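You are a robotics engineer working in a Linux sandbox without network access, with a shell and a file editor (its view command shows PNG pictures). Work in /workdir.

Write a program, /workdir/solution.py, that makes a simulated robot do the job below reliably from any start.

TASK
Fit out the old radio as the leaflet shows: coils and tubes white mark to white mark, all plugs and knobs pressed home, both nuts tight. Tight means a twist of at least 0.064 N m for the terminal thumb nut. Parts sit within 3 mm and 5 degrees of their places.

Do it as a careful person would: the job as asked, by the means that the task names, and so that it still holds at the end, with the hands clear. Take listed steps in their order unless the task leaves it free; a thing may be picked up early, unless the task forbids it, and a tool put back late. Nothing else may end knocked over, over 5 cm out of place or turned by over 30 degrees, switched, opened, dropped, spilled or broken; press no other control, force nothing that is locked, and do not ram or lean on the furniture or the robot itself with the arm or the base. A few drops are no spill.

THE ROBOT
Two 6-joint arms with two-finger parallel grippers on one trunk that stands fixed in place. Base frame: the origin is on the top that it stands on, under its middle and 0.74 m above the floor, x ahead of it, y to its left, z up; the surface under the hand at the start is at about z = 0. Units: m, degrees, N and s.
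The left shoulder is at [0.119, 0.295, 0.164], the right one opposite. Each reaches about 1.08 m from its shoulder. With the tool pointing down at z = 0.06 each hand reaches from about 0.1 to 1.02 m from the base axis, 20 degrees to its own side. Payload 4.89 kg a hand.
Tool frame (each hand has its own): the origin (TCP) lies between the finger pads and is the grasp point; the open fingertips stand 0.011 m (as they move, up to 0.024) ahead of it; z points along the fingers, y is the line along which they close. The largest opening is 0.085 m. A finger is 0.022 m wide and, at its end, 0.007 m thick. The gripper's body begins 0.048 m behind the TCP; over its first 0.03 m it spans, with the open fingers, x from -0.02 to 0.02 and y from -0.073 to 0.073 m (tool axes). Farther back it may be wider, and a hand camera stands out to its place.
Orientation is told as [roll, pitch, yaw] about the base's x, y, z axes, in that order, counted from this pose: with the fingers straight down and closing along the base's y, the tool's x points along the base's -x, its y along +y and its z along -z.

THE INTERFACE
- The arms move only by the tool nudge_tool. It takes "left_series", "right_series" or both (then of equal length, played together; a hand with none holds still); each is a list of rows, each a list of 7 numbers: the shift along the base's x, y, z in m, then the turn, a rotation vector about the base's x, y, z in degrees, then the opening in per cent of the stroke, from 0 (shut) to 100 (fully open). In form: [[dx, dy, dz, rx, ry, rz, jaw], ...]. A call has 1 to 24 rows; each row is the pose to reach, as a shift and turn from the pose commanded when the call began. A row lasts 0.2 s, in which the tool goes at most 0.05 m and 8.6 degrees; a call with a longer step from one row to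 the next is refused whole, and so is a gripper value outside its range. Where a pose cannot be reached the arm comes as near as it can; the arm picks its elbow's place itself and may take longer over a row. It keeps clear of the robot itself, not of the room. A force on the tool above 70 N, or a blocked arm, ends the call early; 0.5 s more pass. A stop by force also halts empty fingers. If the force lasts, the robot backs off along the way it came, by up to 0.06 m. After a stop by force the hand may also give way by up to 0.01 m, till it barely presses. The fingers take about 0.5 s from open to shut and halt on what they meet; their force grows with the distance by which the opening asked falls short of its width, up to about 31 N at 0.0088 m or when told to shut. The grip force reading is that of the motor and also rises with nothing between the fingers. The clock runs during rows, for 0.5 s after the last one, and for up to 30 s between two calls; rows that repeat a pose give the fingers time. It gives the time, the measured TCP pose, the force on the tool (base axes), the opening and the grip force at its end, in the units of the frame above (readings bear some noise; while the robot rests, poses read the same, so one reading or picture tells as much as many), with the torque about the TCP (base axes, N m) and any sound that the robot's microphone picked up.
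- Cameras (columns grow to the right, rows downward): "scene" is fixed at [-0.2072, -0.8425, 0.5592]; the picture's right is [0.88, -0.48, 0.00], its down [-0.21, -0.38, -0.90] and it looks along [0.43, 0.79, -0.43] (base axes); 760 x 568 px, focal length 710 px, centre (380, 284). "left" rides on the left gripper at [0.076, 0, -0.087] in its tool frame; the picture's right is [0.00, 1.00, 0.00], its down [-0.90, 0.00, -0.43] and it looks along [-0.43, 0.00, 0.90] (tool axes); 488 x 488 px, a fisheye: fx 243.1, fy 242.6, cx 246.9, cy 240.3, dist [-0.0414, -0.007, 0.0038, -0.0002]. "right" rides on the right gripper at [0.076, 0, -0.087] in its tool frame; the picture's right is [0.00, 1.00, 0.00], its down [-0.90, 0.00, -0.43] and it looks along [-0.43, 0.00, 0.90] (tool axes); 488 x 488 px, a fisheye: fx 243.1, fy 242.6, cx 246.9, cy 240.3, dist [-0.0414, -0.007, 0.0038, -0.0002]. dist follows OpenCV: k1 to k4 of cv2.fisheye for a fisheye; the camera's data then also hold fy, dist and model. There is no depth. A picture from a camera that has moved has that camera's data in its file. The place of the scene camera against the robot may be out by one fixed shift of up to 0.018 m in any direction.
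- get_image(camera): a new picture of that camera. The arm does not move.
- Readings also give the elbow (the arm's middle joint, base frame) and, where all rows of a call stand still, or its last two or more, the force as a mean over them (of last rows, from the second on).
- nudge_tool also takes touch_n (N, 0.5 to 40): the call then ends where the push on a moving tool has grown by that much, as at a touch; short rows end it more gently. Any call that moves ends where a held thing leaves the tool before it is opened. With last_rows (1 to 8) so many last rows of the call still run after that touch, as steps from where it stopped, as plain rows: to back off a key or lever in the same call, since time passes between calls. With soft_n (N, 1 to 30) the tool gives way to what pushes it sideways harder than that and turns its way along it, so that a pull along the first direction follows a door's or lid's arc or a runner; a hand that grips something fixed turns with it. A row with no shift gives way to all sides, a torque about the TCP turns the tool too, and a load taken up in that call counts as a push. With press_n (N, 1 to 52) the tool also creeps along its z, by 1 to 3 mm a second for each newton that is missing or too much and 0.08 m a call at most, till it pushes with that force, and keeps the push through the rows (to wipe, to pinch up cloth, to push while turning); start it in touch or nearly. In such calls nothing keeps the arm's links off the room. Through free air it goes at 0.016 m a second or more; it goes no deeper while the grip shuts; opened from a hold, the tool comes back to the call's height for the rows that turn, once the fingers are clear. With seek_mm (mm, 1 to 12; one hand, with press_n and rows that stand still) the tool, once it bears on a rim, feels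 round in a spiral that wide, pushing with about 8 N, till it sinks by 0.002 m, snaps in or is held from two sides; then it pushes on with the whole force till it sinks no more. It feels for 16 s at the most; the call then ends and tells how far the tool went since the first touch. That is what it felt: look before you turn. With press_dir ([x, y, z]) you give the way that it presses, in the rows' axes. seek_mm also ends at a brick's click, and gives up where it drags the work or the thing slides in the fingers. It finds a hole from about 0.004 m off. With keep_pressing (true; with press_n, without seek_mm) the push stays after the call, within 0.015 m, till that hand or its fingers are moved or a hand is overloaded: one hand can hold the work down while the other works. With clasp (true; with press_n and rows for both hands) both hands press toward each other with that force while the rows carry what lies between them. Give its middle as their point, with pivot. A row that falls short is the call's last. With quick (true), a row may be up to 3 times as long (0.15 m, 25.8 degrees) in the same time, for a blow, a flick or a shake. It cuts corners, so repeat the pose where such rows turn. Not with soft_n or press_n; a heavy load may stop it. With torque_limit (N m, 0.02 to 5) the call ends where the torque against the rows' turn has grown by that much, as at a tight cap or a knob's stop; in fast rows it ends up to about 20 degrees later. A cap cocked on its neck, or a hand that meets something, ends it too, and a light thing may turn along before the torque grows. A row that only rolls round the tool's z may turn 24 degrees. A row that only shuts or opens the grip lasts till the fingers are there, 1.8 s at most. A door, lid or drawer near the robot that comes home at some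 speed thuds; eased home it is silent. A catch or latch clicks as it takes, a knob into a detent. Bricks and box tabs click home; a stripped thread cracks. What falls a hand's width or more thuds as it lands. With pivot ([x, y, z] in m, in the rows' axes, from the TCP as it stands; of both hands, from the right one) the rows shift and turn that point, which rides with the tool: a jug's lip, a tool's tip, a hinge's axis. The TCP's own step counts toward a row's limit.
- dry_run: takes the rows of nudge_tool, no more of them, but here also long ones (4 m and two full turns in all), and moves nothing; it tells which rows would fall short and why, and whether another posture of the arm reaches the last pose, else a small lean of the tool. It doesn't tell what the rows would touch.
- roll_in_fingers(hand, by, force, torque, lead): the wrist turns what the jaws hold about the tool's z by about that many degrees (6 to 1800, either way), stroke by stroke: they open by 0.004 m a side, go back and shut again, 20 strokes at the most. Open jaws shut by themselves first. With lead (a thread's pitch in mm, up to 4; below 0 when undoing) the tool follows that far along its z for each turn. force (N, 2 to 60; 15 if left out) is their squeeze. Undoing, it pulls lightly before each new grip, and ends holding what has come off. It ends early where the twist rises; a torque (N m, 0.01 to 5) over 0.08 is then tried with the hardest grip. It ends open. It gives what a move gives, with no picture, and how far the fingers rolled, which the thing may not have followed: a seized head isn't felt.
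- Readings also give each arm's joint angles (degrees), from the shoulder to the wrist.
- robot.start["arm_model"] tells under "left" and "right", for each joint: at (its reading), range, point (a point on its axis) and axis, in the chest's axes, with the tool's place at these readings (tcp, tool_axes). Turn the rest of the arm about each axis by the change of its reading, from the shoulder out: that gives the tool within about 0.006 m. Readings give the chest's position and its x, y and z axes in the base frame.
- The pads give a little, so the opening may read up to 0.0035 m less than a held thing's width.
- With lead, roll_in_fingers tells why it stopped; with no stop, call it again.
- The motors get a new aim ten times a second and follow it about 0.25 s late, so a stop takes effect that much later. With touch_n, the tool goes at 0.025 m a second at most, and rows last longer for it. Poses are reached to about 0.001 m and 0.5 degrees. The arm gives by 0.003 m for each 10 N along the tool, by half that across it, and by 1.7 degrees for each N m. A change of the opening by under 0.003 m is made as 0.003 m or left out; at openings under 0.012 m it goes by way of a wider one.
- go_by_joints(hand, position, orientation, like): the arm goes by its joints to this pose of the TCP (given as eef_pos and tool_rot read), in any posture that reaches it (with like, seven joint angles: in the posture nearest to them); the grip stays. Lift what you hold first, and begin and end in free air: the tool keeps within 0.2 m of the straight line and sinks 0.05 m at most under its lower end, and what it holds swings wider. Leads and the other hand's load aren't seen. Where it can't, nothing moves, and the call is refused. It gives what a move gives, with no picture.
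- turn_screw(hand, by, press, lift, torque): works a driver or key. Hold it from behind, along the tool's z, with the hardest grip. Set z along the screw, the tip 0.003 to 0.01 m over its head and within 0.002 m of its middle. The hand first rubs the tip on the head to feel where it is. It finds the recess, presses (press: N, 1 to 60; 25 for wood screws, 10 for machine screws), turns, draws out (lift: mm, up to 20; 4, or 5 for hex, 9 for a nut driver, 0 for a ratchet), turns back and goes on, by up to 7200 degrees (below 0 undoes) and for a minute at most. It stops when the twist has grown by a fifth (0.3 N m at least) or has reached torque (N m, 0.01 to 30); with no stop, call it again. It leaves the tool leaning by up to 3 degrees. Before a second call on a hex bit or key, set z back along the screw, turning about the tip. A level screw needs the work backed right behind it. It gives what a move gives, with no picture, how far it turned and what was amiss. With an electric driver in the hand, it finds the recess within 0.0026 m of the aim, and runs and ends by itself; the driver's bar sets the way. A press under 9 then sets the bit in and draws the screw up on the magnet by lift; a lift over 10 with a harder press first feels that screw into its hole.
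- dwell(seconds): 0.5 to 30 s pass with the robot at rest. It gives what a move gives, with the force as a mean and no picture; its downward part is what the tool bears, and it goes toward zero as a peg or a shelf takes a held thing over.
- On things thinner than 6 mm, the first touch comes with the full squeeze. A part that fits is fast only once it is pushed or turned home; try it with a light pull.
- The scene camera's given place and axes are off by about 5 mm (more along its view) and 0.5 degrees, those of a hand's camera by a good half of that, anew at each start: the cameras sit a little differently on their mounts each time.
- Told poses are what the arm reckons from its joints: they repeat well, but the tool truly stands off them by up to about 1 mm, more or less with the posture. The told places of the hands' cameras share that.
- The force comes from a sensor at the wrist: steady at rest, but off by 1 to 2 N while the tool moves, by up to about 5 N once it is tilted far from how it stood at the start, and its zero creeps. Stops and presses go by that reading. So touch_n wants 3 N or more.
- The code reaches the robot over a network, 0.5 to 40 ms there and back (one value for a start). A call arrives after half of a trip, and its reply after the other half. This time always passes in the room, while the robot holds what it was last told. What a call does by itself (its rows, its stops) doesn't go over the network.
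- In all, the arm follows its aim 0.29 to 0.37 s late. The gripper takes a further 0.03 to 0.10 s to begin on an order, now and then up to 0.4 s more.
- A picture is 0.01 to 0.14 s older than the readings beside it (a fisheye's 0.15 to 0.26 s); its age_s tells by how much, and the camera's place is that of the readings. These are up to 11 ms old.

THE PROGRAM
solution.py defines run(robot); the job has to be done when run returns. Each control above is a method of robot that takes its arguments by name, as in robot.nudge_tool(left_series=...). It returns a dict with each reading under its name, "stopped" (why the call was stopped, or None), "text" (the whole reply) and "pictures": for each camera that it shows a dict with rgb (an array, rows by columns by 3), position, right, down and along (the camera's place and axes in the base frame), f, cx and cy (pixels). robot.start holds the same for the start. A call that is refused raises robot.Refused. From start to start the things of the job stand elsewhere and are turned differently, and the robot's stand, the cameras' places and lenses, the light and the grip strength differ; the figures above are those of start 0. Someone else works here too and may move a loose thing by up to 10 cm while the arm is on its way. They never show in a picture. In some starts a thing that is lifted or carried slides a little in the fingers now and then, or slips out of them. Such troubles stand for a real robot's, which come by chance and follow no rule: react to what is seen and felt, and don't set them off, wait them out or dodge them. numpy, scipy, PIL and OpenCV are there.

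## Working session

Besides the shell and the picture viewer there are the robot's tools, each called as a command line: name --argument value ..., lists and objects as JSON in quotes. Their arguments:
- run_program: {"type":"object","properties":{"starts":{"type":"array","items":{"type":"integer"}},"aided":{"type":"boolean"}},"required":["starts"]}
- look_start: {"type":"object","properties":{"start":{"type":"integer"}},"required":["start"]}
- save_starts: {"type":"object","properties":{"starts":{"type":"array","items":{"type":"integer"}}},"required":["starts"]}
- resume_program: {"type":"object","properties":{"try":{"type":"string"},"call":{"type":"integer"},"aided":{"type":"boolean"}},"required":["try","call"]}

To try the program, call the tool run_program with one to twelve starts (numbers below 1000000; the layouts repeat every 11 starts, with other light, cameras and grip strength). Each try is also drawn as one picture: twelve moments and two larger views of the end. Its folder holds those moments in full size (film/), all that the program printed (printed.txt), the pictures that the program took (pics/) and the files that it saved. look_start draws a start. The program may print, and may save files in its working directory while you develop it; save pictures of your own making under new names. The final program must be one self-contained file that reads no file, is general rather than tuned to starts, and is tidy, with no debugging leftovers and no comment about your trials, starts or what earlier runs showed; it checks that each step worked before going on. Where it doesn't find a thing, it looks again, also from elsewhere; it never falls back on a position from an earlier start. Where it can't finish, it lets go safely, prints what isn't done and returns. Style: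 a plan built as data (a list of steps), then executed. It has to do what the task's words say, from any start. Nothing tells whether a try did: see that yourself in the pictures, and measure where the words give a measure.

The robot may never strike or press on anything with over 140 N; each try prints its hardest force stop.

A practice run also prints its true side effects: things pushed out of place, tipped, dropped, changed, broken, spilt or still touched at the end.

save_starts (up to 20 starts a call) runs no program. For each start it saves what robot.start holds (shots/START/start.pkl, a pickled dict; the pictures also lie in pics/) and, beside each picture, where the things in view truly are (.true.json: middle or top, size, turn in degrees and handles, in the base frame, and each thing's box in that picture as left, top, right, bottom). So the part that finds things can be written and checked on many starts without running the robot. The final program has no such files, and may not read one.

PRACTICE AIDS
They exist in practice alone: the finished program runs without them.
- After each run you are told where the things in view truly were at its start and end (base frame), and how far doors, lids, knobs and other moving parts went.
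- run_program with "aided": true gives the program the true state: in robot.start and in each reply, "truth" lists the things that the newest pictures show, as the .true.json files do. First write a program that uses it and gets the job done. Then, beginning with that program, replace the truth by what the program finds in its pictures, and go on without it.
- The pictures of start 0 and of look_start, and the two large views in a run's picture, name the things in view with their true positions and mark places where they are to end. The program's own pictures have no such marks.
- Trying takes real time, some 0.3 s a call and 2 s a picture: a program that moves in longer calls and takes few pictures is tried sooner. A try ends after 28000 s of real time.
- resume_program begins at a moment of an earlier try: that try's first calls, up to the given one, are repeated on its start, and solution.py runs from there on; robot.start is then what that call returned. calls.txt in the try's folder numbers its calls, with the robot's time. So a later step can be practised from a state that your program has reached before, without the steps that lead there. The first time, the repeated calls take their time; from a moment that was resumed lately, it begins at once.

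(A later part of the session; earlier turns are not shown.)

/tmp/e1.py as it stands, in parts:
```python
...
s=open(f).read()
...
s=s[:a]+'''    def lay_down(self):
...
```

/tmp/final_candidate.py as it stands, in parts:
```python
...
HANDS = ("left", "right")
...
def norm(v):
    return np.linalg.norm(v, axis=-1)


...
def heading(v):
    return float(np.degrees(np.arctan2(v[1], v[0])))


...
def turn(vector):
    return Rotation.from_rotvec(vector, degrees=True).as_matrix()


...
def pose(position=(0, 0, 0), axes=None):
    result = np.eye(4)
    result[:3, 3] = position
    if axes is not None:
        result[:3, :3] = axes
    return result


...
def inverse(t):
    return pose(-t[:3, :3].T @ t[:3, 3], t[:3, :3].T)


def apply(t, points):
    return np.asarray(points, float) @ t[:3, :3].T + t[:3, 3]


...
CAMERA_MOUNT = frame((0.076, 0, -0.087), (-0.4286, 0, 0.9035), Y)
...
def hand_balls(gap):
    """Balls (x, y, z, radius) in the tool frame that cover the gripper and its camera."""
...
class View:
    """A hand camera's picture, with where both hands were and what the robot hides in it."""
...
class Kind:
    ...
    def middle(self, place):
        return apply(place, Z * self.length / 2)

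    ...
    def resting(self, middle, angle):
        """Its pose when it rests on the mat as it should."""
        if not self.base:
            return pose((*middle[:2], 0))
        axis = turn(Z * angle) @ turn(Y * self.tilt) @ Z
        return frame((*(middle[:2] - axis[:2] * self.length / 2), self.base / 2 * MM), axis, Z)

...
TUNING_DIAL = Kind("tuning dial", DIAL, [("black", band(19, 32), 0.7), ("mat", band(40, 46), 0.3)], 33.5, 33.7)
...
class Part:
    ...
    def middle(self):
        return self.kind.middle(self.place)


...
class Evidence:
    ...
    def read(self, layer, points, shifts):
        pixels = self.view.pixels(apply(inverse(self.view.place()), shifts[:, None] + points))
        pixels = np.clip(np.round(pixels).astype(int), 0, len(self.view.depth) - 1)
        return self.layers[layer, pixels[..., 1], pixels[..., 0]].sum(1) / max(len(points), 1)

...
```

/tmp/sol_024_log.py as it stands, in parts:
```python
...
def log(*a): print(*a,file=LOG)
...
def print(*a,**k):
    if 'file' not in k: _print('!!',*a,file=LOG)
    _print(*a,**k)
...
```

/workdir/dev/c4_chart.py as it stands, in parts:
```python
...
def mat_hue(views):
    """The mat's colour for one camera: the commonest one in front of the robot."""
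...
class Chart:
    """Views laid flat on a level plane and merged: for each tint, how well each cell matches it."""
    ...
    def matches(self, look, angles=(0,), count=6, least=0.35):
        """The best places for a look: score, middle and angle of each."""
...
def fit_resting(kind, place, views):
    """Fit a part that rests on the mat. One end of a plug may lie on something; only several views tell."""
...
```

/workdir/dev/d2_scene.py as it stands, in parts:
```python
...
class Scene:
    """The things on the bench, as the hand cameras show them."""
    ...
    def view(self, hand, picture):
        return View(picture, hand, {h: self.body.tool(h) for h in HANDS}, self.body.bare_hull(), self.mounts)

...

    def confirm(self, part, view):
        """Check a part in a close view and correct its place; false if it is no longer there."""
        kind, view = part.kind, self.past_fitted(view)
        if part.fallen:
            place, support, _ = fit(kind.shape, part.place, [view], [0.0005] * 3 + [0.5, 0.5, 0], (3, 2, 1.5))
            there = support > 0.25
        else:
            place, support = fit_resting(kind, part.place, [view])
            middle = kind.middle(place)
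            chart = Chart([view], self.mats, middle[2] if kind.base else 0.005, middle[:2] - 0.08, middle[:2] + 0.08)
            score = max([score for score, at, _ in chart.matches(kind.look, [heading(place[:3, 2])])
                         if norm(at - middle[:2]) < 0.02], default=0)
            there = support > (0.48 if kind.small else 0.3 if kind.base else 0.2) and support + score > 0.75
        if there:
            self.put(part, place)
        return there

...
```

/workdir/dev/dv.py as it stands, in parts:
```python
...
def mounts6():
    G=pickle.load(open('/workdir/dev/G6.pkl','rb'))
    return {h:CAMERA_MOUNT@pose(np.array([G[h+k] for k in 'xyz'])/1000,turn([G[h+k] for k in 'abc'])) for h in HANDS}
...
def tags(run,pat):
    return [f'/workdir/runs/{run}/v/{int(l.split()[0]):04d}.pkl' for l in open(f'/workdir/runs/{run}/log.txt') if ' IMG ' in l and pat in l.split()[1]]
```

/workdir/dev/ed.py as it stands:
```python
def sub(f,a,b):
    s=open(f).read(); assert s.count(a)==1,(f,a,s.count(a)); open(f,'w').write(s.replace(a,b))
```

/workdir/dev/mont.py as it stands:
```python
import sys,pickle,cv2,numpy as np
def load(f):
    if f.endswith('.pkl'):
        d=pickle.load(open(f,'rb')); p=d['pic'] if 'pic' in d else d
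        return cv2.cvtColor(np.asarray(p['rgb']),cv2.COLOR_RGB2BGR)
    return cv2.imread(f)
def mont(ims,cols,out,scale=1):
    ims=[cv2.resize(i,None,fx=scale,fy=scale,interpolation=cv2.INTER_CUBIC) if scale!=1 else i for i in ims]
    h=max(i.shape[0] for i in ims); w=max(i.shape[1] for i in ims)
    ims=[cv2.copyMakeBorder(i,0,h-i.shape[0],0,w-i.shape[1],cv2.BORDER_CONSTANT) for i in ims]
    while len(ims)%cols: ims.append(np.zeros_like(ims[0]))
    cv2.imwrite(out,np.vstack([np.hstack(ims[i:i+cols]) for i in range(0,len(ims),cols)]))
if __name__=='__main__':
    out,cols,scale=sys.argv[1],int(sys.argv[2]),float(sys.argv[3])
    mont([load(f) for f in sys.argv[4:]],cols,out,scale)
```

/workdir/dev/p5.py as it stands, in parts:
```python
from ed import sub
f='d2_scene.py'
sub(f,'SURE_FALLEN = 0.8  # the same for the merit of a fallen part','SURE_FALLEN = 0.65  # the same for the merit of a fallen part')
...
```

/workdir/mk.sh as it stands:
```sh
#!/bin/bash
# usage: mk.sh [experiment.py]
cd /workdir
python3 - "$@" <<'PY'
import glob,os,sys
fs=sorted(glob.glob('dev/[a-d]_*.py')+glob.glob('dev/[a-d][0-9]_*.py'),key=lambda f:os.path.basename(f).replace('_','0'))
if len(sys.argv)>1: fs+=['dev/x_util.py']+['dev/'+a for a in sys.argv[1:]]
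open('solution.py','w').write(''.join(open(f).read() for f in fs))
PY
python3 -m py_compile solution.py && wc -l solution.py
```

View /tmp/m.png

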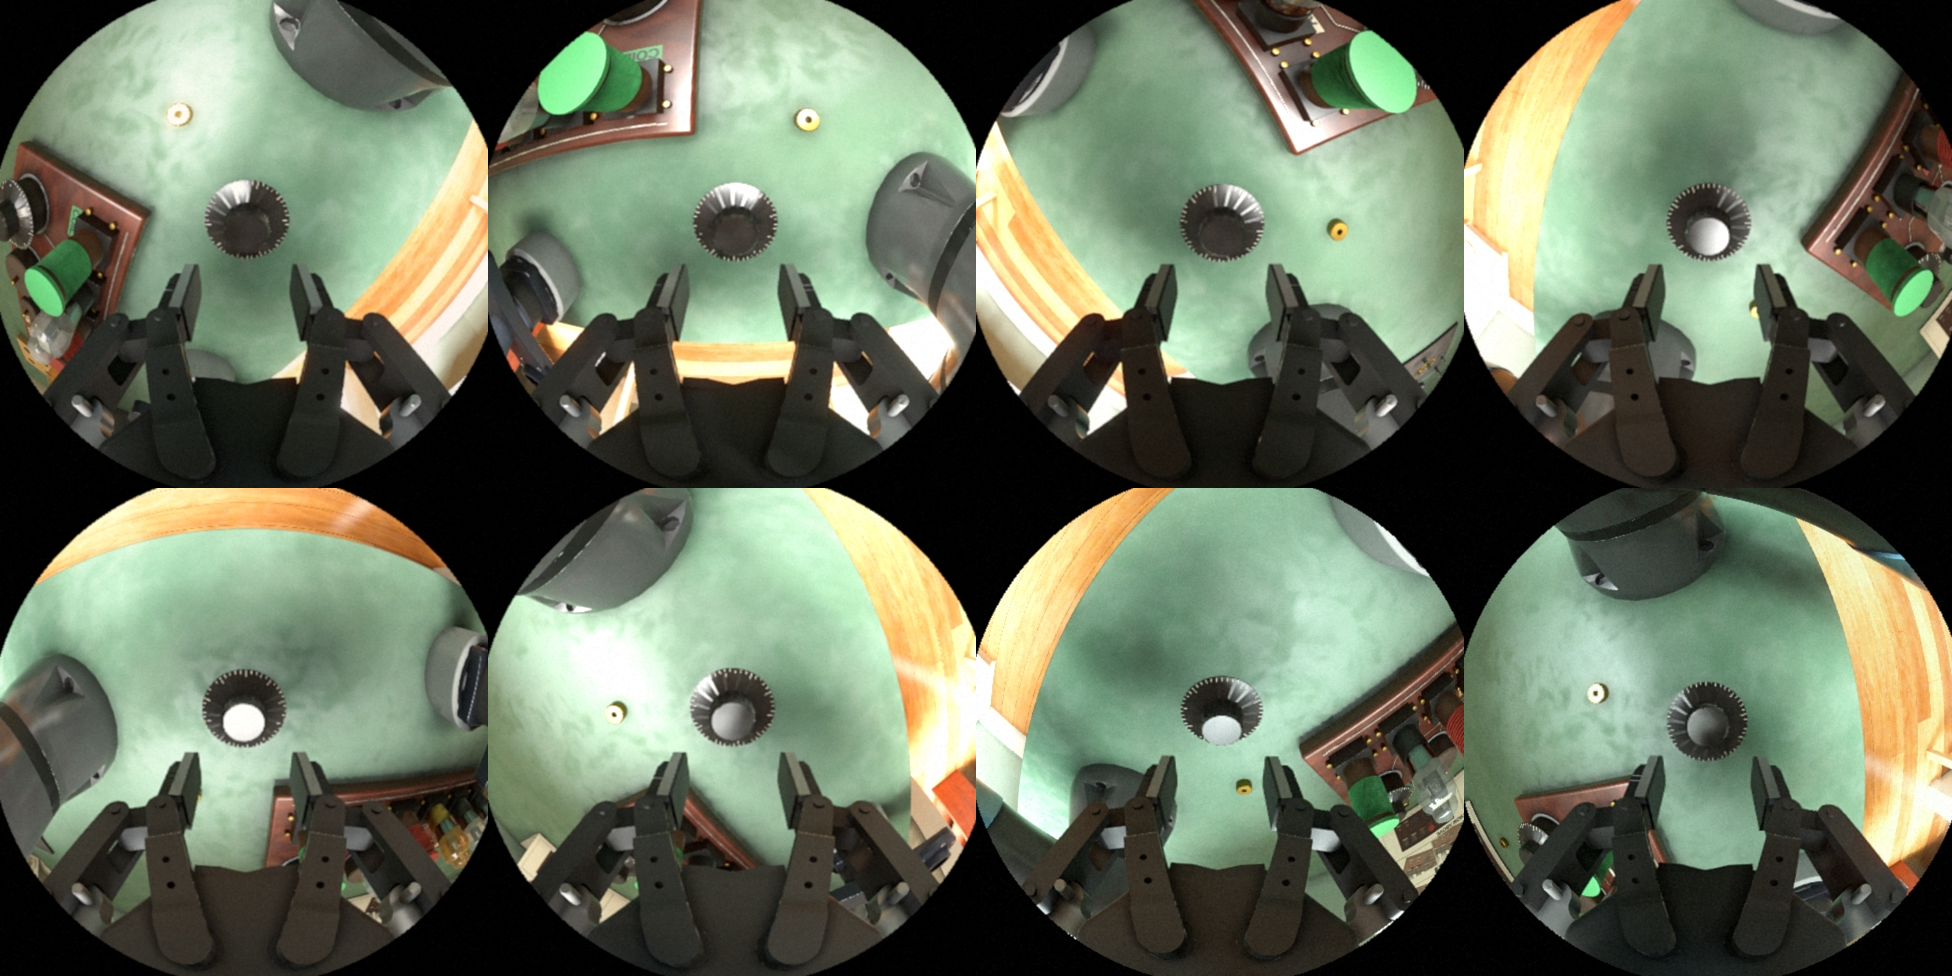

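```bash
cd /workdir; sed -n '/^def hues/,/^class Chart/p' dev/c4_chart.py; grep -n "CAMERA_MOUNT =" -A2 dev/*.py | head -5; cat runs/026_start90/pics/543_left.json; cat > /tmp/c90.py <<'E'
import sys,json; sys.path.insert(0,'/workdir/dev')
from dv import *
M=mounts6()
def pv(run,name):
    d=json.load(open(f'/workdir/runs/{run}/pics/{name}.json')); d['rgb']=cv2.imread(f'/workdir/runs/{run}/pics/{name}.png')[...,::-1].copy()
    hand=name.split('_')[1]; cam=np.eye(4); cam[:3,3]=d['position']; cam[:3,:3]=np.array([d['right'],d['down'],d['along']]).T
    tool=cam@inverse(CAMERA_MOUNT); b=hand_balls(0.05).copy(); b[:,:3]=apply(tool,b[:,:3])
    return View(d,hand,{hand:tool},b,dict.fromkeys(HANDS,CAMERA_MOUNT))
if __name__=='__main__':
    run='026_start90'
    names=sorted(os.path.basename(f)[:-4] for f in glob.glob(f'/workdir/runs/{run}/pics/*.png') if 'scene' not in f)
    sv=[pv(run,n) for n in names[2:12]]
    mats={h:mat_hue([v for v in sv if v.hand==h]) for h in HANDS}; print(mats)
    for n in ('543_left','565_left','587_left','609_left','633_left','654_left','674_right','690_right','709_left','740_left'):
        v=pv(run,n); kind=TUNING_DIAL
        at=(0.052,-0.223,0) if int(n[:3])<700 else (*v.tools[v.hand][:2,3],0)
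        place,sup=fit_resting(kind,pose(at),[v]); middle=kind.middle(place); out=[]
        for m in (mats,{v.hand:mat_hue([v])}):
            ch=Chart([v],m,0.005,middle[:2]-0.08,middle[:2]+0.08)
            out.append(max([s for s,a,_ in ch.matches(kind.look,[0]) if norm(a-middle[:2])<0.02],default=0))
        print(n,np.round(middle,4),'sup %.2f'%sup,np.round(out,2),mat_hue([v]))
E
python3 /tmp/c90.py
```

```text
def hues(rgb):
    level = np.log(rgb + np.float32(4))
    return level - level[..., 1:2] * np.float32((1, 0, 1))


def mat_hue(views):
    """The mat's colour for one camera: the commonest one in front of the robot."""
    points = np.mgrid[0.1:0.55:0.01, -0.5:0.5:0.01, 0:1].reshape(3, -1).T
    seen = []
    for view in views:
        local = apply(inverse(view.place()), points)
        seen.append(hues(view.sample(view.rgb, view.pixels(local[view.sees(local)])))[:, [0, 2, 1]])
    seen = np.vstack(seen)
    hue = np.median(seen, 0)
    for width in (0.15, 0.08):
        hue = np.median(seen[norm(seen[:, :2] - hue[:2]) < width], 0)
    return hue


class Chart:
dev/a_core.py:122:CAMERA_MOUNT = frame((0.076, 0, -0.087), (-0.4286, 0, 0.9035), Y)
dev/a_core.py-123-
dev/a_core.py-124-
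{"position": [0.0894, -0.2883, 0.1848], "right": [-0.8656, -0.5008, -0.0023], "down": [-0.4498, 0.7752, 0.4436], "along": [-0.2204, 0.385, -0.8963], "f": 243.1, "cx": 246.9, "cy": 240.3, "fy": 242.6, "dist": [-0.0414, -0.007, 0.0038, -0.0002], "model": "fisheye", "age_s": 0.246}{'left': array([-0.1431, -0.3147,  4.7005], dtype=float32), 'right': array([-0.2123, -0.3093,  4.654 ], dtype=float32)}
543_left [ 0.053  -0.2241  0.0124] sup 0.39 [0 0] [-0.0198 -0.0978  4.7707]
565_left [ 0.0528 -0.2208  0.0124] sup 0.38 [0.   0.69] [-0.1835 -0.1899  5.3982]
587_left [ 0.0501 -0.2197  0.0125] sup 0.39 [0.   0.71] [-0.1677 -0.1938  5.2679]
609_left [ 0.051  -0.2241  0.0125] sup 0.25 [0.  0.7] [-0.1582 -0.1842  5.0626]
633_left [ 0.0482 -0.2245  0.0124] sup 0.66 [0 0] [ 0.0752 -0.1655  4.0775]
654_left [ 0.0502 -0.2258  0.0123] sup 0.64 [0.   0.71] [-0.1403 -0.1789  5.2257]
674_right [ 0.0519 -0.2256  0.0124] sup 0.52 [0.   0.62] [-0.2248 -0.1802  5.2338]
690_right [ 0.0537 -0.2224  0.0125] sup 0.36 [0.43 0.67] [-0.2025 -0.1635  5.1591]
709_left [ 0.2284 -0.302   0.0123] sup 0.64 [0.6  0.62] [-0.1686 -0.2695  4.7622]
740_left [ 0.1857 -0.3572  0.0124] sup 0.34 [0.56 0.65] [-0.2001 -0.2381  4.7005]
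```

```bash
cd /workdir/dev; cat > p_mat.py <<'E'
from ed import sub
sub('c4_chart.py','''def mat_hue(views):
    """The mat's colour for one camera: the commonest one in front of the robot."""
    points = np.mgrid[0.1:0.55:0.01, -0.5:0.5:0.01, 0:1].reshape(3, -1).T
''','''def mat_hue(views, low=(0.1, -0.5), high=(0.55, 0.5)):
    """The mat's colour for one camera: the commonest one between two corners on the bench."""
    points = np.mgrid[low[0]:high[0]:0.01, low[1]:high[1]:0.01, 0:1].reshape(3, -1).T
''')
sub('c4_chart.py','''    for width in (0.15, 0.08):
        hue = np.median(seen[norm(seen[:, :2] - hue[:2]) < width], 0)
''','''    for width in (0.15, 0.08):
        off = norm(seen[:, :2] - hue[:2])
        hue = np.median(seen[off <= max(width, off.min())], 0)
''')
sub('d2_scene.py','''    def confirm(self, part, view):
''','''    def colour_score(self, kind, place, view):
        """How well a close view shows a resting part's colours; glare can give the mat round it a hue of its own."""
        middle, scores = kind.middle(place), [0]
        bounds = middle[:2] - 0.08, middle[:2] + 0.08
        for mats in (self.mats, {view.hand: mat_hue([view], *bounds)}):
            chart = Chart([view], mats, middle[2] if kind.base else 0.005, *bounds)
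            scores += [score for score, at, _ in chart.matches(kind.look, [heading(place[:3, 2])])
                       if norm(at - middle[:2]) < 0.02]
        return max(scores)

    def confirm(self, part, view):
''')
sub('d2_scene.py','''            middle = kind.middle(place)
            chart = Chart([view], self.mats, middle[2] if kind.base else 0.005, middle[:2] - 0.08, middle[:2] + 0.08)
            score = max([score for score, at, _ in chart.matches(kind.look, [heading(place[:3, 2])])
                         if norm(at - middle[:2]) < 0.02], default=0)
            there = support > (0.48 if kind.small else 0.3 if kind.base else 0.2) and support + score > 0.75
''','''            there = (support > (0.48 if kind.small else 0.3 if kind.base else 0.2)
                     and support + self.colour_score(kind, place, view) > 0.75)
''')
E
python3 p_mat.py; cat > t_conf.py <<'E'
import sys,re; sys.path.insert(0,'/workdir/dev'); sys.path.insert(0,'/tmp')
from c90 import *
from multiprocessing import Pool
cv2.setNumThreads(1)
class S: colour_score=Scene.colour_score
def old(mats,kind,place,view):
    m=kind.middle(place); ch=Chart([view],mats,m[2] if kind.base else 0.005,m[:2]-0.08,m[:2]+0.08)
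    return max([s for s,a,_ in ch.matches(kind.look,[heading(place[:3,2])]) if norm(a-m[:2])<0.02],default=0)
def ok(kind,sup,sc): return sup>(0.48 if kind.small else 0.3 if kind.base else 0.2) and sup+sc>0.75
def one(run):
    rng=np.random.default_rng(1); out=[]
    sv=[lv(f) for f in tags(run,'survey')[:10]]; s=S(); s.mats={h:mat_hue([v for v in sv if v.hand==h]) for h in HANDS}
    L=open(f'/workdir/runs/{run}/log.txt').read().split('\n')
    for i,l in enumerate(L):
        g=re.match(r'   grasp (.*) (left|right) (direct|INDIRECT) at (\[.*\])',l)
        if g: kind,at=KINDS[g[1]],np.array(eval(g[4]))/1000
        if 'approach.look IMG' in l:
            v=lv(f'/workdir/runs/{run}/v/{int(l.split()[0]):04d}.pkl'); gone='no longer' in L[i+2]
            h=heading(v.tools[v.hand][:3,0]); cands=[kind.resting(at,h+a) for a in ((0,180) if kind.base else (0,))]
            place,sup=max((fit_resting(kind,c,[v]) for c in cands),key=lambda e:e[1])
            out.append(('gone' if gone else 'there',run,v.name,kind.name,sup,old(s.mats,kind,place,v),s.colour_score(kind,place,v)))
            for _ in range(3):
                k=list(KINDS.values())[rng.integers(7)]; a=rng.uniform(0,360); p=at+turn(Z*a)@X*rng.uniform(0.06,0.1)
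                place,sup=fit_resting(k,k.resting(p,rng.uniform(0,360)),[v])
                out.append(('random',run,v.name,k.name,sup,old(s.mats,k,place,v),s.colour_score(k,place,v)) if sup>0.2 else ('random',run,v.name,k.name,sup,0,0))
    return out
if __name__=='__main__':
    runs=[os.path.basename(r) for r in sorted(glob.glob('/workdir/runs/02[45]_*'))]
    R=sum(Pool(6).map(one,runs),[])
    for grp in ('there','gone','random'):
        G=[r for r in R if r[0]==grp]
        print(grp,len(G),'accepted old',sum(ok(KINDS[r[3]],r[4],r[5]) for r in G),'new',sum(ok(KINDS[r[3]],r[4],r[6]) for r in G))
        for r in G:
            if grp=='gone' or ok(KINDS[r[3]],r[4],r[5])!=ok(KINDS[r[3]],r[4],r[6]): print('   ',r[1:4],np.round(r[4:],2))
    run='026_start90'; s=S(); s.mats={'left':np.array([-0.1431,-0.3147,4.7005]),'right':np.array([-0.2123,-0.3093,4.654])}
    for n in ('543_left','565_left','587_left','609_left','633_left','654_left','674_right','690_right'):
        v=pv(run,n); place,sup=fit_resting(TUNING_DIAL,pose((0.052,-0.223,0)),[v]); print(n,'%.2f %.2f'%(sup,s.colour_score(TUNING_DIAL,place,v)))
E
OMP_NUM_THREADS=1 timeout 550 python3 t_conf.py 2>&1 | tail -50
```

```text
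there 252 accepted old 249 new 249
gone 3 accepted old 0 new 0
    ('024_start70', '0600', 'amplifier tube') [0.16 0.71 0.71]
    ('024_start79', '0469', 'tuning dial') [0. 0. 0.]
    ('025_start71', '0438', 'amplifier tube') [0.08 0.   0.  ]
random 765 accepted old 0 new 0
543_left 0.39 0.72
565_left 0.38 0.69
587_left 0.39 0.70
609_left 0.25 0.70
633_left 0.66 0.68
654_left 0.64 0.71
674_right 0.52 0.62
690_right 0.36 0.70
```

```bash
cd /workdir; ./mk.sh; awk 'length>120' solution.py | wc -l; diff /tmp/final_candidate.py solution.py; md5sum solution.py
```

```text
2352 solution.py
0
1082,1084c1082,1084
< def mat_hue(views):
<     """The mat's colour for one camera: the commonest one in front of the robot."""
<     points = np.mgrid[0.1:0.55:0.01, -0.5:0.5:0.01, 0:1].reshape(3, -1).T
---
> def mat_hue(views, low=(0.1, -0.5), high=(0.55, 0.5)):
>     """The mat's colour for one camera: the commonest one between two corners on the bench."""
>     points = np.mgrid[low[0]:high[0]:0.01, low[1]:high[1]:0.01, 0:1].reshape(3, -1).T
1092c1092,1093
<         hue = np.median(seen[norm(seen[:, :2] - hue[:2]) < width], 0)
---
>         off = norm(seen[:, :2] - hue[:2])
>         hue = np.median(seen[off <= max(width, off.min())], 0)
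1671a1673,1682
>     def colour_score(self, kind, place, view):
>         """How well a close view shows a resting part's colours; glare can give the mat round it a hue of its own."""
>         middle, scores = kind.middle(place), [0]
>         bounds = middle[:2] - 0.08, middle[:2] + 0.08
>         for mats in (self.mats, {view.hand: mat_hue([view], *bounds)}):
>             chart = Chart([view], mats, middle[2] if kind.base else 0.005, *bounds)
>             scores += [score for score, at, _ in chart.matches(kind.look, [heading(place[:3, 2])])
>                        if norm(at - middle[:2]) < 0.02]
>         return max(scores)
> 
1680,1684c1691,1692
<             middle = kind.middle(place)
<             chart = Chart([view], self.mats, middle[2] if kind.base else 0.005, middle[:2] - 0.08, middle[:2] + 0.08)
<             score = max([score for score, at, _ in chart.matches(kind.look, [heading(place[:3, 2])])
<                          if norm(at - middle[:2]) < 0.02], default=0)
<             there = support > (0.48 if kind.small else 0.3 if kind.base else 0.2) and support + score > 0.75
---
>             there = (support > (0.48 if kind.small else 0.3 if kind.base else 0.2)
>                      and support + self.colour_score(kind, place, view) > 0.75)
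a89a07195a276276fd39a909c84352be  solution.py
```

run_program --starts '[90,98,99,100,101,102,103,104,105,106,107,108]'

```text
start 90: the program ran to its end; ended at 1268 s after 707 calls; force stops 0; side effects: none; picture: runs/027_start90/film.png
truly, at the start (base frame, m): breadboard radio middle [0.216, -0.018, 0.033], turned 89.0 degrees; green radio coil middle [0.43, 0.388, 0.017], turned -41.0 degrees; red radio coil middle [0.41, 0.235, 0.017], turned 58.0 degrees; detector tube middle [0.209, 0.453, 0.017], turned 176.0 degrees; amplifier tube middle [0.079, 0.272, 0.017], turned 101.0 degrees; amplifier tube middle [0.382, 0.115, 0.017], turned -17.0 degrees; amplifier tube middle [0.312, 0.42, 0.017], turned -57.0 degrees; tuning dial middle [0.052, -0.223, 0.013], turned 142.0 degrees; tuning dial middle [0.481, -0.28, 0.013], turned 139.0 degrees; filament knob middle [0.361, -0.079, 0.013], turned -78.0 degrees; terminal thumb nut middle [0.426, -0.122, 0.006], turned 148.0 degrees; terminal thumb nut middle [0.14, -0.275, 0.006], turned 175.0 degrees; leaflet middle [0.583, 0.008, 0.133], turned -89.0 degrees; tube holder middle [0.283, 0.305, 0.01], turned -90.0 degrees
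truly, at the end (base frame, m): breadboard radio middle [0.216, -0.017, 0.033], turned 89.0 degrees; green radio coil middle [0.162, -0.157, 0.068], turned 89.0 degrees; red radio coil middle [0.163, -0.045, 0.068], turned 89.0 degrees; detector tube middle [0.164, 0.011, 0.081], turned 89.0 degrees; amplifier tube middle [0.166, 0.123, 0.081], turned 89.0 degrees; amplifier tube middle [0.162, -0.101, 0.081], turned 89.0 degrees; amplifier tube middle [0.165, 0.067, 0.081], turned 89.0 degrees; tuning dial middle [0.257, -0.06, 0.066], turned 143.0 degrees; tuning dial middle [0.256, -0.146, 0.066], turned 138.0 degrees; filament knob middle [0.262, 0.022, 0.054], turned -79.0 degrees; terminal thumb nut middle [0.265, 0.082, 0.043], turned 51.0 degrees; terminal thumb nut middle [0.266, 0.132, 0.043], turned -79.0 degrees; leaflet middle [0.583, 0.008, 0.133], turned -89.0 degrees; tube holder middle [0.283, 0.305, 0.01], turned -90.0 degrees
amplifier tube in socket 5: there is no room for the fingers
amplifier tube in socket 6: it does not go on its seat
The radio is fitted out.

start 98: the program ran to its end; ended at 1103 s after 650 calls; force stops 0; side effects: none; picture: runs/027_start98/film.png
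truly, at the start (base frame, m): breadboard radio middle [0.311, -0.028, 0.033], turned -91.0 degrees; green radio coil middle [0.127, 0.127, 0.017], turned 122.0 degrees; red radio coil middle [0.518, 0.189, 0.017], turned -22.0 degrees; detector tube middle [0.457, 0.107, 0.017], turned 85.0 degrees; amplifier tube middle [0.433, 0.417, 0.017], turned 124.0 degrees; amplifier tube middle [0.386, 0.426, 0.017], turned -46.0 degrees; tuning dial middle [0.4, -0.438, 0.013], turned 61.0 degrees; tuning dial middle [0.21, -0.407, 0.013], turned -129.0 degrees; filament knob middle [0.461, -0.197, 0.013], turned -63.0 degrees; terminal thumb nut middle [0.347, -0.352, 0.006], turned -173.0 degrees; terminal thumb nut middle [0.323, -0.284, 0.006], turned 19.0 degrees; leaflet middle [0.622, -0.04, 0.133], turned -90.0 degrees; tube holder middle [0.333, 0.255, 0.01], turned -90.0 degrees
truly, at the end (base frame, m): breadboard radio middle [0.311, -0.028, 0.033], turned -91.0 degrees; green radio coil middle [0.365, 0.112, 0.068], turned -91.0 degrees; red radio coil middle [0.363, -0.001, 0.068], turned -91.0 degrees; detector tube middle [0.362, -0.056, 0.081], turned -91.0 degrees; amplifier tube middle [0.362, -0.112, 0.081], turned -91.0 degrees; amplifier tube middle [0.364, 0.055, 0.081], turned -91.0 degrees; amplifier tube middle [0.361, -0.168, 0.081], turned -91.0 degrees; tuning dial middle [0.27, 0.101, 0.066], turned 60.0 degrees; tuning dial middle [0.269, 0.015, 0.066], turned -175.0 degrees; filament knob middle [0.264, -0.067, 0.054], turned -64.0 degrees; terminal thumb nut middle [0.26, -0.177, 0.043], turned 172.0 degrees; terminal thumb nut middle [0.261, -0.127, 0.043], turned 15.0 degrees; leaflet middle [0.622, -0.04, 0.133], turned -90.0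 degrees; tube holder middle [0.333, 0.255, 0.01], turned -90.0 degrees
green coil in socket 1: it does not lie in the fingers as it should
The radio is fitted out.

start 99: the program ran to its end; ended at 1122 s after 669 calls; force stops 0; side effects: none; picture: runs/027_start99/film.png
truly, at the start (base frame, m): breadboard radio middle [0.221, -0.039, 0.033], turned 79.0 degrees; green radio coil middle [0.504, 0.275, 0.017], turned 39.0 degrees; red radio coil middle [0.44, -0.008, 0.017], turned -123.0 degrees; detector tube middle [0.116, 0.274, 0.017], turned 111.0 degrees; amplifier tube middle [0.468, 0.184, 0.017], turned -69.0 degrees; amplifier tube middle [0.433, 0.099, 0.017], turned 117.0 degrees; amplifier tube middle [0.241, 0.393, 0.017], turned 129.0 degrees; tuning dial middle [0.306, -0.38, 0.013], turned 61.0 degrees; tuning dial middle [0.424, -0.431, 0.013], turned -55.0 degrees; filament knob middle [0.437, -0.177, 0.013], turned 166.0 degrees; terminal thumb nut middle [0.375, -0.221, 0.006], turned 6.0 degrees; terminal thumb nut middle [0.407, -0.282, 0.006], turned 79.0 degrees; leaflet middle [0.622, -0.04, 0.133], turned -90.0 degrees; tube holder middle [0.333, 0.255, 0.01], turned -90.0 degrees
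truly, at the end (base frame, m): breadboard radio middle [0.221, -0.039, 0.033], turned 79.0 degrees; green radio coil middle [0.143, -0.167, 0.068], turned 79.0 degrees; red radio coil middle [0.165, -0.056, 0.068], turned 79.0 degrees; detector tube middle [0.175, -0.002, 0.081], turned 79.0 degrees; amplifier tube middle [0.154, -0.112, 0.081], turned 79.0 degrees; amplifier tube middle [0.186, 0.054, 0.081], turned 79.0 degrees; amplifier tube middle [0.197, 0.109, 0.081], turned 79.0 degrees; tuning dial middle [0.238, -0.173, 0.066], turned 65.0 degrees; tuning dial middle [0.254, -0.088, 0.066], turned -50.0 degrees; filament knob middle [0.274, -0.008, 0.054], turned 170.0 degrees; terminal thumb nut middle [0.287, 0.05, 0.043], turned -20.0 degrees; terminal thumb nut middle [0.297, 0.099, 0.043], turned 74.0 degrees; leaflet middle [0.622, -0.04, 0.133], turned -90.0 degrees; tube holder middle [0.333, 0.255, 0.01], turned -90.0 degrees
amplifier tube in socket 6: it does not go on its seat
The radio is fitted out.

start 100: the program ran to its end; ended at 1218 s after 720 calls; force stops 0; side effects: none; picture: runs/027_start100/film.png
truly, at the start (base frame, m): breadboard radio middle [0.312, -0.053, 0.033], turned -12.0 degrees; green radio coil middle [0.48, 0.266, 0.017], turned -160.0 degrees; red radio coil middle [0.206, 0.153, 0.017], turned 2.0 degrees; detector tube middle [0.271, 0.119, 0.017], turned -141.0 degrees; amplifier tube middle [0.103, 0.152, 0.017], turned 108.0 degrees; amplifier tube middle [0.234, 0.38, 0.017], turned -99.0 degrees; amplifier tube middle [0.463, 0.158, 0.017], turned 16.0 degrees; tuning dial middle [0.363, -0.371, 0.013], turned 99.0 degrees; tuning dial middle [0.219, -0.39, 0.013], turned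 -104.0 degrees; filament knob middle [0.314, -0.238, 0.013], turned 50.0 degrees; terminal thumb nut middle [0.164, -0.263, 0.006], turned 89.0 degrees; terminal thumb nut middle [0.2, -0.204, 0.006], turned -170.0 degrees; leaflet middle [0.628, -0.081, 0.133], turned -91.0 degrees; tube holder middle [0.333, 0.255, 0.01], turned -90.0 degrees
truly, at the end (base frame, m): breadboard radio middle [0.312, -0.053, 0.033], turned -12.0 degrees; green radio coil middle [0.187, 0.027, 0.068], turned -12.0 degrees; red radio coil middle [0.296, 0.004, 0.068], turned -12.0 degrees; detector tube middle [0.351, -0.008, 0.081], turned -12.0 degrees; amplifier tube middle [0.46, -0.032, 0.081], turned -12.0 degrees; amplifier tube middle [0.406, -0.02, 0.081], turned -12.0 degrees; amplifier tube middle [0.241, 0.016, 0.081], turned -12.0 degrees; tuning dial middle [0.178, -0.067, 0.066], turned 96.0 degrees; tuning dial middle [0.262, -0.085, 0.066], turned -132.0 degrees; filament knob middle [0.342, -0.106, 0.054], turned 36.0 degrees; terminal thumb nut middle [0.449, -0.132, 0.043], turned 94.0 degrees; terminal thumb nut middle [0.4, -0.121, 0.043], turned 42.0 degrees; leaflet middle [0.628, -0.081, 0.133], turned -91.0 degrees; tube holder middle [0.333, 0.255, 0.01], turned -90.0 degrees
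green coil in socket 1: it does not go on its seat
detector tube in socket 4: it does not go on its seat
tuning dial on shaft 2: the right hand fell short of its aim
The radio is fitted out.

start 101: the program ran to its end; ended at 1143 s after 673 calls; force stops 0; side effects: none; picture: runs/027_start101/film.png
truly, at the start (base frame, m): breadboard radio middle [0.216, -0.018, 0.033], turned 89.0 degrees; green radio coil middle [0.43, 0.388, 0.017], turned -41.0 degrees; red radio coil middle [0.41, 0.235, 0.017], turned 58.0 degrees; detector tube middle [0.209, 0.453, 0.017], turned 176.0 degrees; amplifier tube middle [0.079, 0.272, 0.017], turned 101.0 degrees; amplifier tube middle [0.382, 0.115, 0.017], turned -17.0 degrees; amplifier tube middle [0.312, 0.42, 0.017], turned -57.0 degrees; tuning dial middle [0.052, -0.223, 0.013], turned 142.0 degrees; tuning dial middle [0.481, -0.28, 0.013], turned 139.0 degrees; filament knob middle [0.361, -0.079, 0.013], turned -78.0 degrees; terminal thumb nut middle [0.426, -0.122, 0.006], turned 148.0 degrees; terminal thumb nut middle [0.14, -0.275, 0.006], turned 175.0 degrees; leaflet middle [0.583, 0.008, 0.133], turned -89.0 degrees; tube holder middle [0.283, 0.305, 0.01], turned -90.0 degrees
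truly, at the end (base frame, m): breadboard radio middle [0.216, -0.018, 0.033], turned 89.0 degrees; green radio coil middle [0.162, -0.157, 0.068], turned 89.0 degrees; red radio coil middle [0.164, -0.045, 0.068], turned 89.0 degrees; detector tube middle [0.165, 0.011, 0.081], turned 89.0 degrees; amplifier tube middle [0.166, 0.123, 0.081], turned 89.0 degrees; amplifier tube middle [0.163, -0.101, 0.081], turned 89.0 degrees; amplifier tube middle [0.166, 0.067, 0.081], turned 89.0 degrees; tuning dial middle [0.257, -0.06, 0.066], turned 138.0 degrees; tuning dial middle [0.256, -0.146, 0.066], turned 136.0 degrees; filament knob middle [0.263, 0.022, 0.054], turned -78.0 degrees; terminal thumb nut middle [0.266, 0.082, 0.043], turned 146.0 degrees; terminal thumb nut middle [0.267, 0.132, 0.043], turned -67.0 degrees; leaflet middle [0.583, 0.008, 0.133], turned -89.0 degrees; tube holder middle [0.283, 0.305, 0.01], turned -90.0 degrees
tuning dial on shaft 1: it is no longer where it was seen
thumb nut on terminal 2: the left arm finds no free way to [ 0.14  -0.276  0.091]
The radio is fitted out.

start 102: the program ran to its end; ended at 1103 s after 632 calls; force stops 0; side effects: none; picture: runs/027_start102/film.png
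truly, at the start (base frame, m): breadboard radio middle [0.4, -0.011, 0.033], turned 84.0 degrees; green radio coil middle [0.243, 0.133, 0.017], turned -141.0 degrees; red radio coil middle [0.166, 0.138, 0.017], turned 85.0 degrees; detector tube middle [0.492, 0.244, 0.017], turned 149.0 degrees; amplifier tube middle [0.303, 0.38, 0.017], turned -102.0 degrees; amplifier tube middle [0.473, 0.382, 0.017], turned 94.0 degrees; amplifier tube middle [0.172, 0.273, 0.017], turned 20.0 degrees; tuning dial middle [0.184, -0.025, 0.013], turned -80.0 degrees; tuning dial middle [0.232, -0.352, 0.013], turned 158.0 degrees; filament knob middle [0.505, -0.375, 0.013], turned 30.0 degrees; terminal thumb nut middle [0.36, -0.298, 0.006], turned -128.0 degrees; leaflet middle [0.631, -0.053, 0.133], turned -90.0 degrees; tube holder middle [0.333, 0.255, 0.01], turned -90.0 degrees
truly, at the end (base frame, m): breadboard radio middle [0.4, -0.011, 0.033], turned 84.0 degrees; green radio coil middle [0.334, -0.145, 0.068], turned 84.0 degrees; red radio coil middle [0.345, -0.034, 0.068], turned 84.0 degrees; detector tube middle [0.351, 0.022, 0.081], turned 84.0 degrees; amplifier tube middle [0.357, 0.078, 0.081], turned 84.0 degrees; amplifier tube middle [0.34, -0.089, 0.081], turned 84.0 degrees; amplifier tube middle [0.362, 0.133, 0.081], turned 84.0 degrees; tuning dial middle [0.429, -0.143, 0.066], turned -84.0 degrees; tuning dial middle [0.437, -0.057, 0.066], turned 149.0 degrees; filament knob middle [0.449, 0.024, 0.054], turned 24.0 degrees; terminal thumb nut middle [0.457, 0.084, 0.043], turned -148.0 degrees; terminal thumb nut middle [0.462, 0.134, 0.043], turned -137.0 degrees; leaflet middle [0.631, -0.053, 0.133], turned -90.0 degrees; tube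 holder middle [0.333, 0.255, 0.01], turned -90.0 degrees
thumb nut on terminal 2: the fingers did not get it
The radio is fitted out.

start 103: the program ran to its end; ended at 1037 s after 619 calls; force stops 0; side effects: none; picture: runs/027_start103/film.png
truly, at the start (base frame, m): breadboard radio middle [0.404, 0.049, 0.033], turned 92.0 degrees; red radio coil middle [0.294, 0.484, 0.017], turned -49.0 degrees; detector tube middle [0.469, 0.476, 0.017], turned 159.0 degrees; amplifier tube middle [0.234, 0.107, 0.017], turned 36.0 degrees; amplifier tube middle [0.332, 0.267, 0.017], turned 62.0 degrees; amplifier tube middle [0.273, 0.185, 0.017], turned -24.0 degrees; tuning dial middle [0.221, -0.108, 0.013], turned 108.0 degrees; tuning dial middle [0.191, -0.317, 0.013], turned -95.0 degrees; filament knob middle [0.255, -0.002, 0.013], turned 5.0 degrees; terminal thumb nut middle [0.442, -0.393, 0.006], turned 132.0 degrees; terminal thumb nut middle [0.465, -0.321, 0.006], turned -17.0 degrees; leaflet middle [0.615, 0.038, 0.133], turned -90.0 degrees; tube holder middle [0.333, 0.355, 0.01], turned -90.0 degrees
truly, at the end (base frame, m): breadboard radio middle [0.404, 0.049, 0.033], turned 92.0 degrees; green radio coil middle [0.357, -0.093, 0.068], turned 92.0 degrees; red radio coil middle [0.353, 0.019, 0.068], turned 92.0 degrees; detector tube middle [0.351, 0.075, 0.081], turned 92.0 degrees; amplifier tube middle [0.355, -0.037, 0.081], turned 92.0 degrees; amplifier tube middle [0.346, 0.187, 0.081], turned 92.0 degrees; amplifier tube middle [0.348, 0.131, 0.081], turned 92.0 degrees; tuning dial middle [0.451, -0.077, 0.066], turned 111.0 degrees; tuning dial middle [0.447, 0.009, 0.066], turned -93.0 degrees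; filament knob middle [0.448, 0.091, 0.054], turned 7.0 degrees; terminal thumb nut middle [0.445, 0.201, 0.043], turned -135.0 degrees; terminal thumb nut middle [0.447, 0.151, 0.043], turned -44.0 degrees; leaflet middle [0.615, 0.038, 0.133], turned -90.0 degrees
The radio is fitted out.

start 104: the program ran to its end; ended at 386 s after 353 calls; force stops 0; side effects: none; picture: runs/027_start104/film.png
truly, at the start (base frame, m): breadboard radio middle [0.263, -0.09, 0.033], turned -90.0 degrees; green radio coil middle [0.379, 0.36, 0.017], turned -161.0 degrees; red radio coil middle [0.142, 0.162, 0.017], turned 176.0 degrees; detector tube middle [0.11, -0.011, 0.017], turned 168.0 degrees; amplifier tube middle [0.486, 0.171, 0.017], turned 96.0 degrees; amplifier tube middle [0.313, 0.121, 0.017], turned 107.0 degrees; amplifier tube middle [0.223, 0.378, 0.017], turned 2.0 degrees; tuning dial middle [0.238, -0.529, 0.013], turned 101.0 degrees; tuning dial middle [0.338, -0.341, 0.013], turned 58.0 degrees; filament knob middle [0.396, -0.076, 0.013], turned -166.0 degrees; terminal thumb nut middle [0.36, -0.445, 0.006], turned -81.0 degrees; terminal thumb nut middle [0.124, -0.192, 0.006], turned 20.0 degrees; leaflet middle [0.551, -0.136, 0.133], turned -88.0 degrees; tube holder middle [0.283, 0.205, 0.01], turned -90.0 degrees
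truly, at the end (base frame, m): breadboard radio middle [0.263, -0.09, 0.033], turned -90.0 degrees; green radio coil middle [0.474, 0.288, 0.017], turned 0.0 degrees; red radio coil middle [0.142, 0.162, 0.017], turned 176.0 degrees; detector tube middle [0.11, -0.011, 0.017], turned 168.0 degrees; amplifier tube middle [0.486, 0.171, 0.017], turned 96.0 degrees; amplifier tube middle [0.313, 0.121, 0.017], turned 107.0 degrees; amplifier tube middle [0.223, 0.378, 0.017], turned 2.0 degrees; tuning dial middle [0.238, -0.529, 0.013], turned 101.0 degrees; tuning dial middle [0.338, -0.341, 0.013], turned 58.0 degrees; filament knob middle [0.396, -0.076, 0.013], turned -166.0 degrees; terminal thumb nut middle [0.36, -0.445, 0.006], turned -81.0 degrees; terminal thumb nut middle [0.124, -0.192, 0.006], turned 20.0 degrees; leaflet middle [0.551, -0.136, 0.133], turned -88.0 degrees; tube holder middle [0.283, 0.205, 0.01], turned -90.0 degrees
green coil in socket 1: it does not go on its seat
green coil in socket 1: its white mark was not found
green coil in socket 1: its white mark was not found
green coil in socket 1: its white mark was not found
green coil in socket 1: its white mark was not found
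green coil in socket 1: its white mark was not found
green coil in socket 1: its white mark was not found
green coil in socket 1: its white mark was not found
green coil in socket 1: its white mark was not found
green coil in socket 1: its white mark was not found
green coil in socket 1: its white mark was not found
Not done: green coil in socket 1
Not done: red coil in socket 3
Not done: detector tube in socket 4
Not done: amplifier tube in socket 2
Not done: amplifier tube in socket 5
Not done: amplifier tube in socket 6
Not done: tuning dial on shaft 1
Not done: tuning dial on shaft 2
Not done: filament knob on shaft 3
Not done: thumb nut on terminal 1
Not done: thumb nut on terminal 2

start 105: the program ran to its end; ended at 1099 s after 606 calls; force stops 0; side effects: none; picture: runs/027_start105/film.png
truly, at the start (base frame, m): breadboard radio middle [0.288, 0.026, 0.033], turned -88.0 degrees; green radio coil middle [0.136, 0.286, 0.017], turned 155.0 degrees; red radio coil middle [0.429, 0.171, 0.017], turned 152.0 degrees; detector tube middle [0.428, 0.067, 0.017], turned 169.0 degrees; amplifier tube middle [0.344, 0.476, 0.017], turned 119.0 degrees; amplifier tube middle [0.485, 0.402, 0.017], turned -39.0 degrees; amplifier tube middle [0.444, 0.284, 0.017], turned -41.0 degrees; tuning dial middle [0.234, -0.389, 0.013], turned -70.0 degrees; tuning dial middle [0.407, -0.354, 0.013], turned 8.0 degrees; filament knob middle [0.474, -0.23, 0.013], turned 29.0 degrees; terminal thumb nut middle [0.486, -0.06, 0.006], turned 106.0 degrees; terminal thumb nut middle [0.395, -0.201, 0.006], turned 85.0 degrees; leaflet middle [0.62, 0.066, 0.133], turned -89.0 degrees; tube holder middle [0.333, 0.355, 0.01], turned -90.0 degrees
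truly, at the end (base frame, m): breadboard radio middle [0.288, 0.026, 0.033], turned -88.0 degrees; green radio coil middle [0.335, 0.168, 0.068], turned -88.0 degrees; red radio coil middle [0.339, 0.056, 0.068], turned -88.0 degrees; detector tube middle [0.34, 0.0, 0.081], turned -88.0 degrees; amplifier tube middle [0.344, -0.112, 0.081], turned -88.0 degrees; amplifier tube middle [0.342, -0.056, 0.081], turned -88.0 degrees; amplifier tube middle [0.337, 0.112, 0.081], turned -88.0 degrees; tuning dial middle [0.244, 0.067, 0.066], turned -71.0 degrees; tuning dial middle [0.241, 0.153, 0.066], turned 4.0 degrees; filament knob middle [0.243, -0.015, 0.054], turned 31.0 degrees; terminal thumb nut middle [0.243, -0.075, 0.043], turned -132.0 degrees; terminal thumb nut middle [0.245, -0.125, 0.043], turned 72.0 degrees; leaflet middle [0.62, 0.066, 0.133], turned -89.0 degrees; tube holder middle [0.333, 0.355, 0.01], turned -90.0 degrees
The radio is fitted out.

start 106: the program ran to its end; ended at 1138 s after 626 calls; force stops 0; side effects: none; picture: runs/027_start106/film.png
truly, at the start (base frame, m): breadboard radio middle [0.215, -0.075, 0.033], turned -100.0 degrees; green radio coil middle [0.536, 0.332, 0.017], turned 79.0 degrees; red radio coil middle [0.114, 0.19, 0.017], turned 55.0 degrees; detector tube middle [0.431, -0.005, 0.017], turned 154.0 degrees; amplifier tube middle [0.178, 0.35, 0.017], turned -37.0 degrees; amplifier tube middle [0.406, 0.11, 0.017], turned -123.0 degrees; amplifier tube middle [0.294, 0.366, 0.02], turned 37.0 degrees; tuning dial middle [0.197, -0.325, 0.013], turned 179.0 degrees; tuning dial middle [0.441, -0.242, 0.013], turned -48.0 degrees; filament knob middle [0.436, -0.116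, 0.013], turned -96.0 degrees; terminal thumb nut middle [0.363, -0.338, 0.006], turned 149.0 degrees; terminal thumb nut middle [0.356, -0.463, 0.006], turned 60.0 degrees; leaflet middle [0.622, -0.04, 0.133], turned -90.0 degrees; tube holder middle [0.333, 0.255, 0.01], turned -90.0 degrees
truly, at the end (base frame, m): breadboard radio middle [0.214, -0.075, 0.033], turned -100.0 degrees; green radio coil middle [0.29, 0.054, 0.068], turned -100.0 degrees; red radio coil middle [0.27, -0.056, 0.068], turned -100.0 degrees; detector tube middle [0.261, -0.111, 0.081], turned -100.0 degrees; amplifier tube middle [0.241, -0.222, 0.081], turned -100.0 degrees; amplifier tube middle [0.28, -0.001, 0.081], turned -100.0 degrees; amplifier tube middle [0.251, -0.166, 0.081], turned -100.0 degrees; tuning dial middle [0.18, -0.026, 0.066], turned -176.0 degrees; tuning dial middle [0.195, 0.059, 0.066], turned -42.0 degrees; filament knob middle [0.162, -0.106, 0.054], turned -94.0 degrees; terminal thumb nut middle [0.15, -0.165, 0.043], turned 19.0 degrees; terminal thumb nut middle [0.141, -0.214, 0.043], turned 30.0 degrees; leaflet middle [0.622, -0.04, 0.133], turned -90.0 degrees; tube holder middle [0.333, 0.255, 0.01], turned -90.0 degrees
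The radio is fitted out.

start 107: the program ran to its end; ended at 1163 s after 659 calls; force stops 0; side effects: none; picture: runs/027_start107/film.png
truly, at the start (base frame, m): breadboard radio middle [0.278, -0.077, 0.033], turned -29.0 degrees; green radio coil middle [0.451, 0.187, 0.017], turned -23.0 degrees; red radio coil middle [0.179, 0.271, 0.017], turned 29.0 degrees; detector tube middle [0.318, 0.153, 0.021], turned -131.0 degrees; amplifier tube middle [0.243, 0.361, 0.017], turned -66.0 degrees; amplifier tube middle [0.462, 0.403, 0.017], turned 45.0 degrees; amplifier tube middle [0.194, 0.14, 0.017], turned 141.0 degrees; tuning dial middle [0.359, -0.348, 0.013], turned -90.0 degrees; tuning dial middle [0.172, -0.344, 0.013], turned -126.0 degrees; filament knob middle [0.265, -0.523, 0.013], turned 130.0 degrees; terminal thumb nut middle [0.562, -0.356, 0.006], turned -19.0 degrees; terminal thumb nut middle [0.449, -0.377, 0.006], turned -174.0 degrees; leaflet middle [0.626, 0.067, 0.133], turned -91.0 degrees; tube holder middle [0.333, 0.255, 0.01], turned -90.0 degrees
truly, at the end (base frame, m): breadboard radio middle [0.277, -0.078, 0.033], turned -29.0 degrees; green radio coil middle [0.181, 0.036, 0.068], turned -29.0 degrees; red radio coil middle [0.278, -0.019, 0.068], turned -29.0 degrees; detector tube middle [0.327, -0.046, 0.081], turned -29.0 degrees; amplifier tube middle [0.424, -0.101, 0.081], turned -29.0 degrees; amplifier tube middle [0.23, 0.009, 0.081], turned -29.0 degrees; amplifier tube middle [0.376, -0.074, 0.081], turned -29.0 degrees; tuning dial middle [0.145, -0.051, 0.066], turned -89.0 degrees; tuning dial middle [0.22, -0.094, 0.066], turned -167.0 degrees; filament knob middle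 [0.289, -0.137, 0.054], turned 120.0 degrees; terminal thumb nut middle [0.384, -0.193, 0.043], turned -19.0 degrees; terminal thumb nut middle [0.34, -0.169, 0.043], turned -158.0 degrees; leaflet middle [0.626, 0.067, 0.133], turned -91.0 degrees; tube holder middle [0.333, 0.255, 0.01], turned -90.0 degrees
tuning dial on shaft 2: the left hand fell short of its aim
tuning dial on shaft 2: the left hand fell short of its aim
tuning dial on shaft 2: it is no longer where it was seen
The radio is fitted out.

start 108: the program ran to its end; ended at 1213 s after 666 calls; force stops 0; side effects: none; picture: runs/027_start108/film.png
truly, at the start (base frame, m): breadboard radio middle [0.311, -0.05, 0.033], turned -92.0 degrees; green radio coil middle [0.482, 0.14, 0.017], turned 98.0 degrees; red radio coil middle [0.546, 0.331, 0.017], turned -100.0 degrees; detector tube middle [0.299, 0.407, 0.017], turned -58.0 degrees; amplifier tube middle [0.175, 0.361, 0.017], turned -67.0 degrees; amplifier tube middle [0.083, 0.168, 0.017], turned 95.0 degrees; amplifier tube middle [0.497, 0.243, 0.017], turned 124.0 degrees; tuning dial middle [0.559, -0.321, 0.013], turned -177.0 degrees; tuning dial middle [0.468, -0.162, 0.013], turned -176.0 degrees; filament knob middle [0.099, -0.259, 0.013], turned -124.0 degrees; terminal thumb nut middle [0.445, -0.047, 0.006], turned 10.0 degrees; terminal thumb nut middle [0.326, -0.326, 0.006], turned -23.0 degrees; leaflet middle [0.632, -0.03, 0.133], turned -90.0 degrees; tube holder middle [0.333, 0.255, 0.01], turned -90.0 degrees
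truly, at the end (base frame, m): breadboard radio middle [0.31, -0.05, 0.033], turned -92.0 degrees; green radio coil middle [0.368, 0.088, 0.068], turned -92.0 degrees; red radio coil middle [0.363, -0.024, 0.068], turned -92.0 degrees; detector tube middle [0.361, -0.08, 0.081], turned -92.0 degrees; amplifier tube middle [0.356, -0.192, 0.081], turned -92.0 degrees; amplifier tube middle [0.358, -0.137, 0.081], turned -92.0 degrees; amplifier tube middle [0.366, 0.032, 0.081], turned -92.0 degrees; tuning dial middle [0.27, -0.006, 0.066], turned 180.0 degrees; tuning dial middle [0.274, 0.08, 0.066], turned -179.0 degrees; filament knob middle [0.262, -0.088, 0.054], turned -120.0 degrees; terminal thumb nut middle [0.258, -0.147, 0.043], turned 7.0 degrees; terminal thumb nut middle [0.256, -0.197, 0.043], turned -155.0 degrees; leaflet middle [0.632, -0.03, 0.133], turned -90.0 degrees; tube holder middle [0.333, 0.255, 0.01], turned -90.0 degrees
filament knob on shaft 3: the fingers did not get it
thumb nut on terminal 2: the right hand has lost its hold
The thumb nut has slipped out of the right hand.
The radio is fitted out.
```

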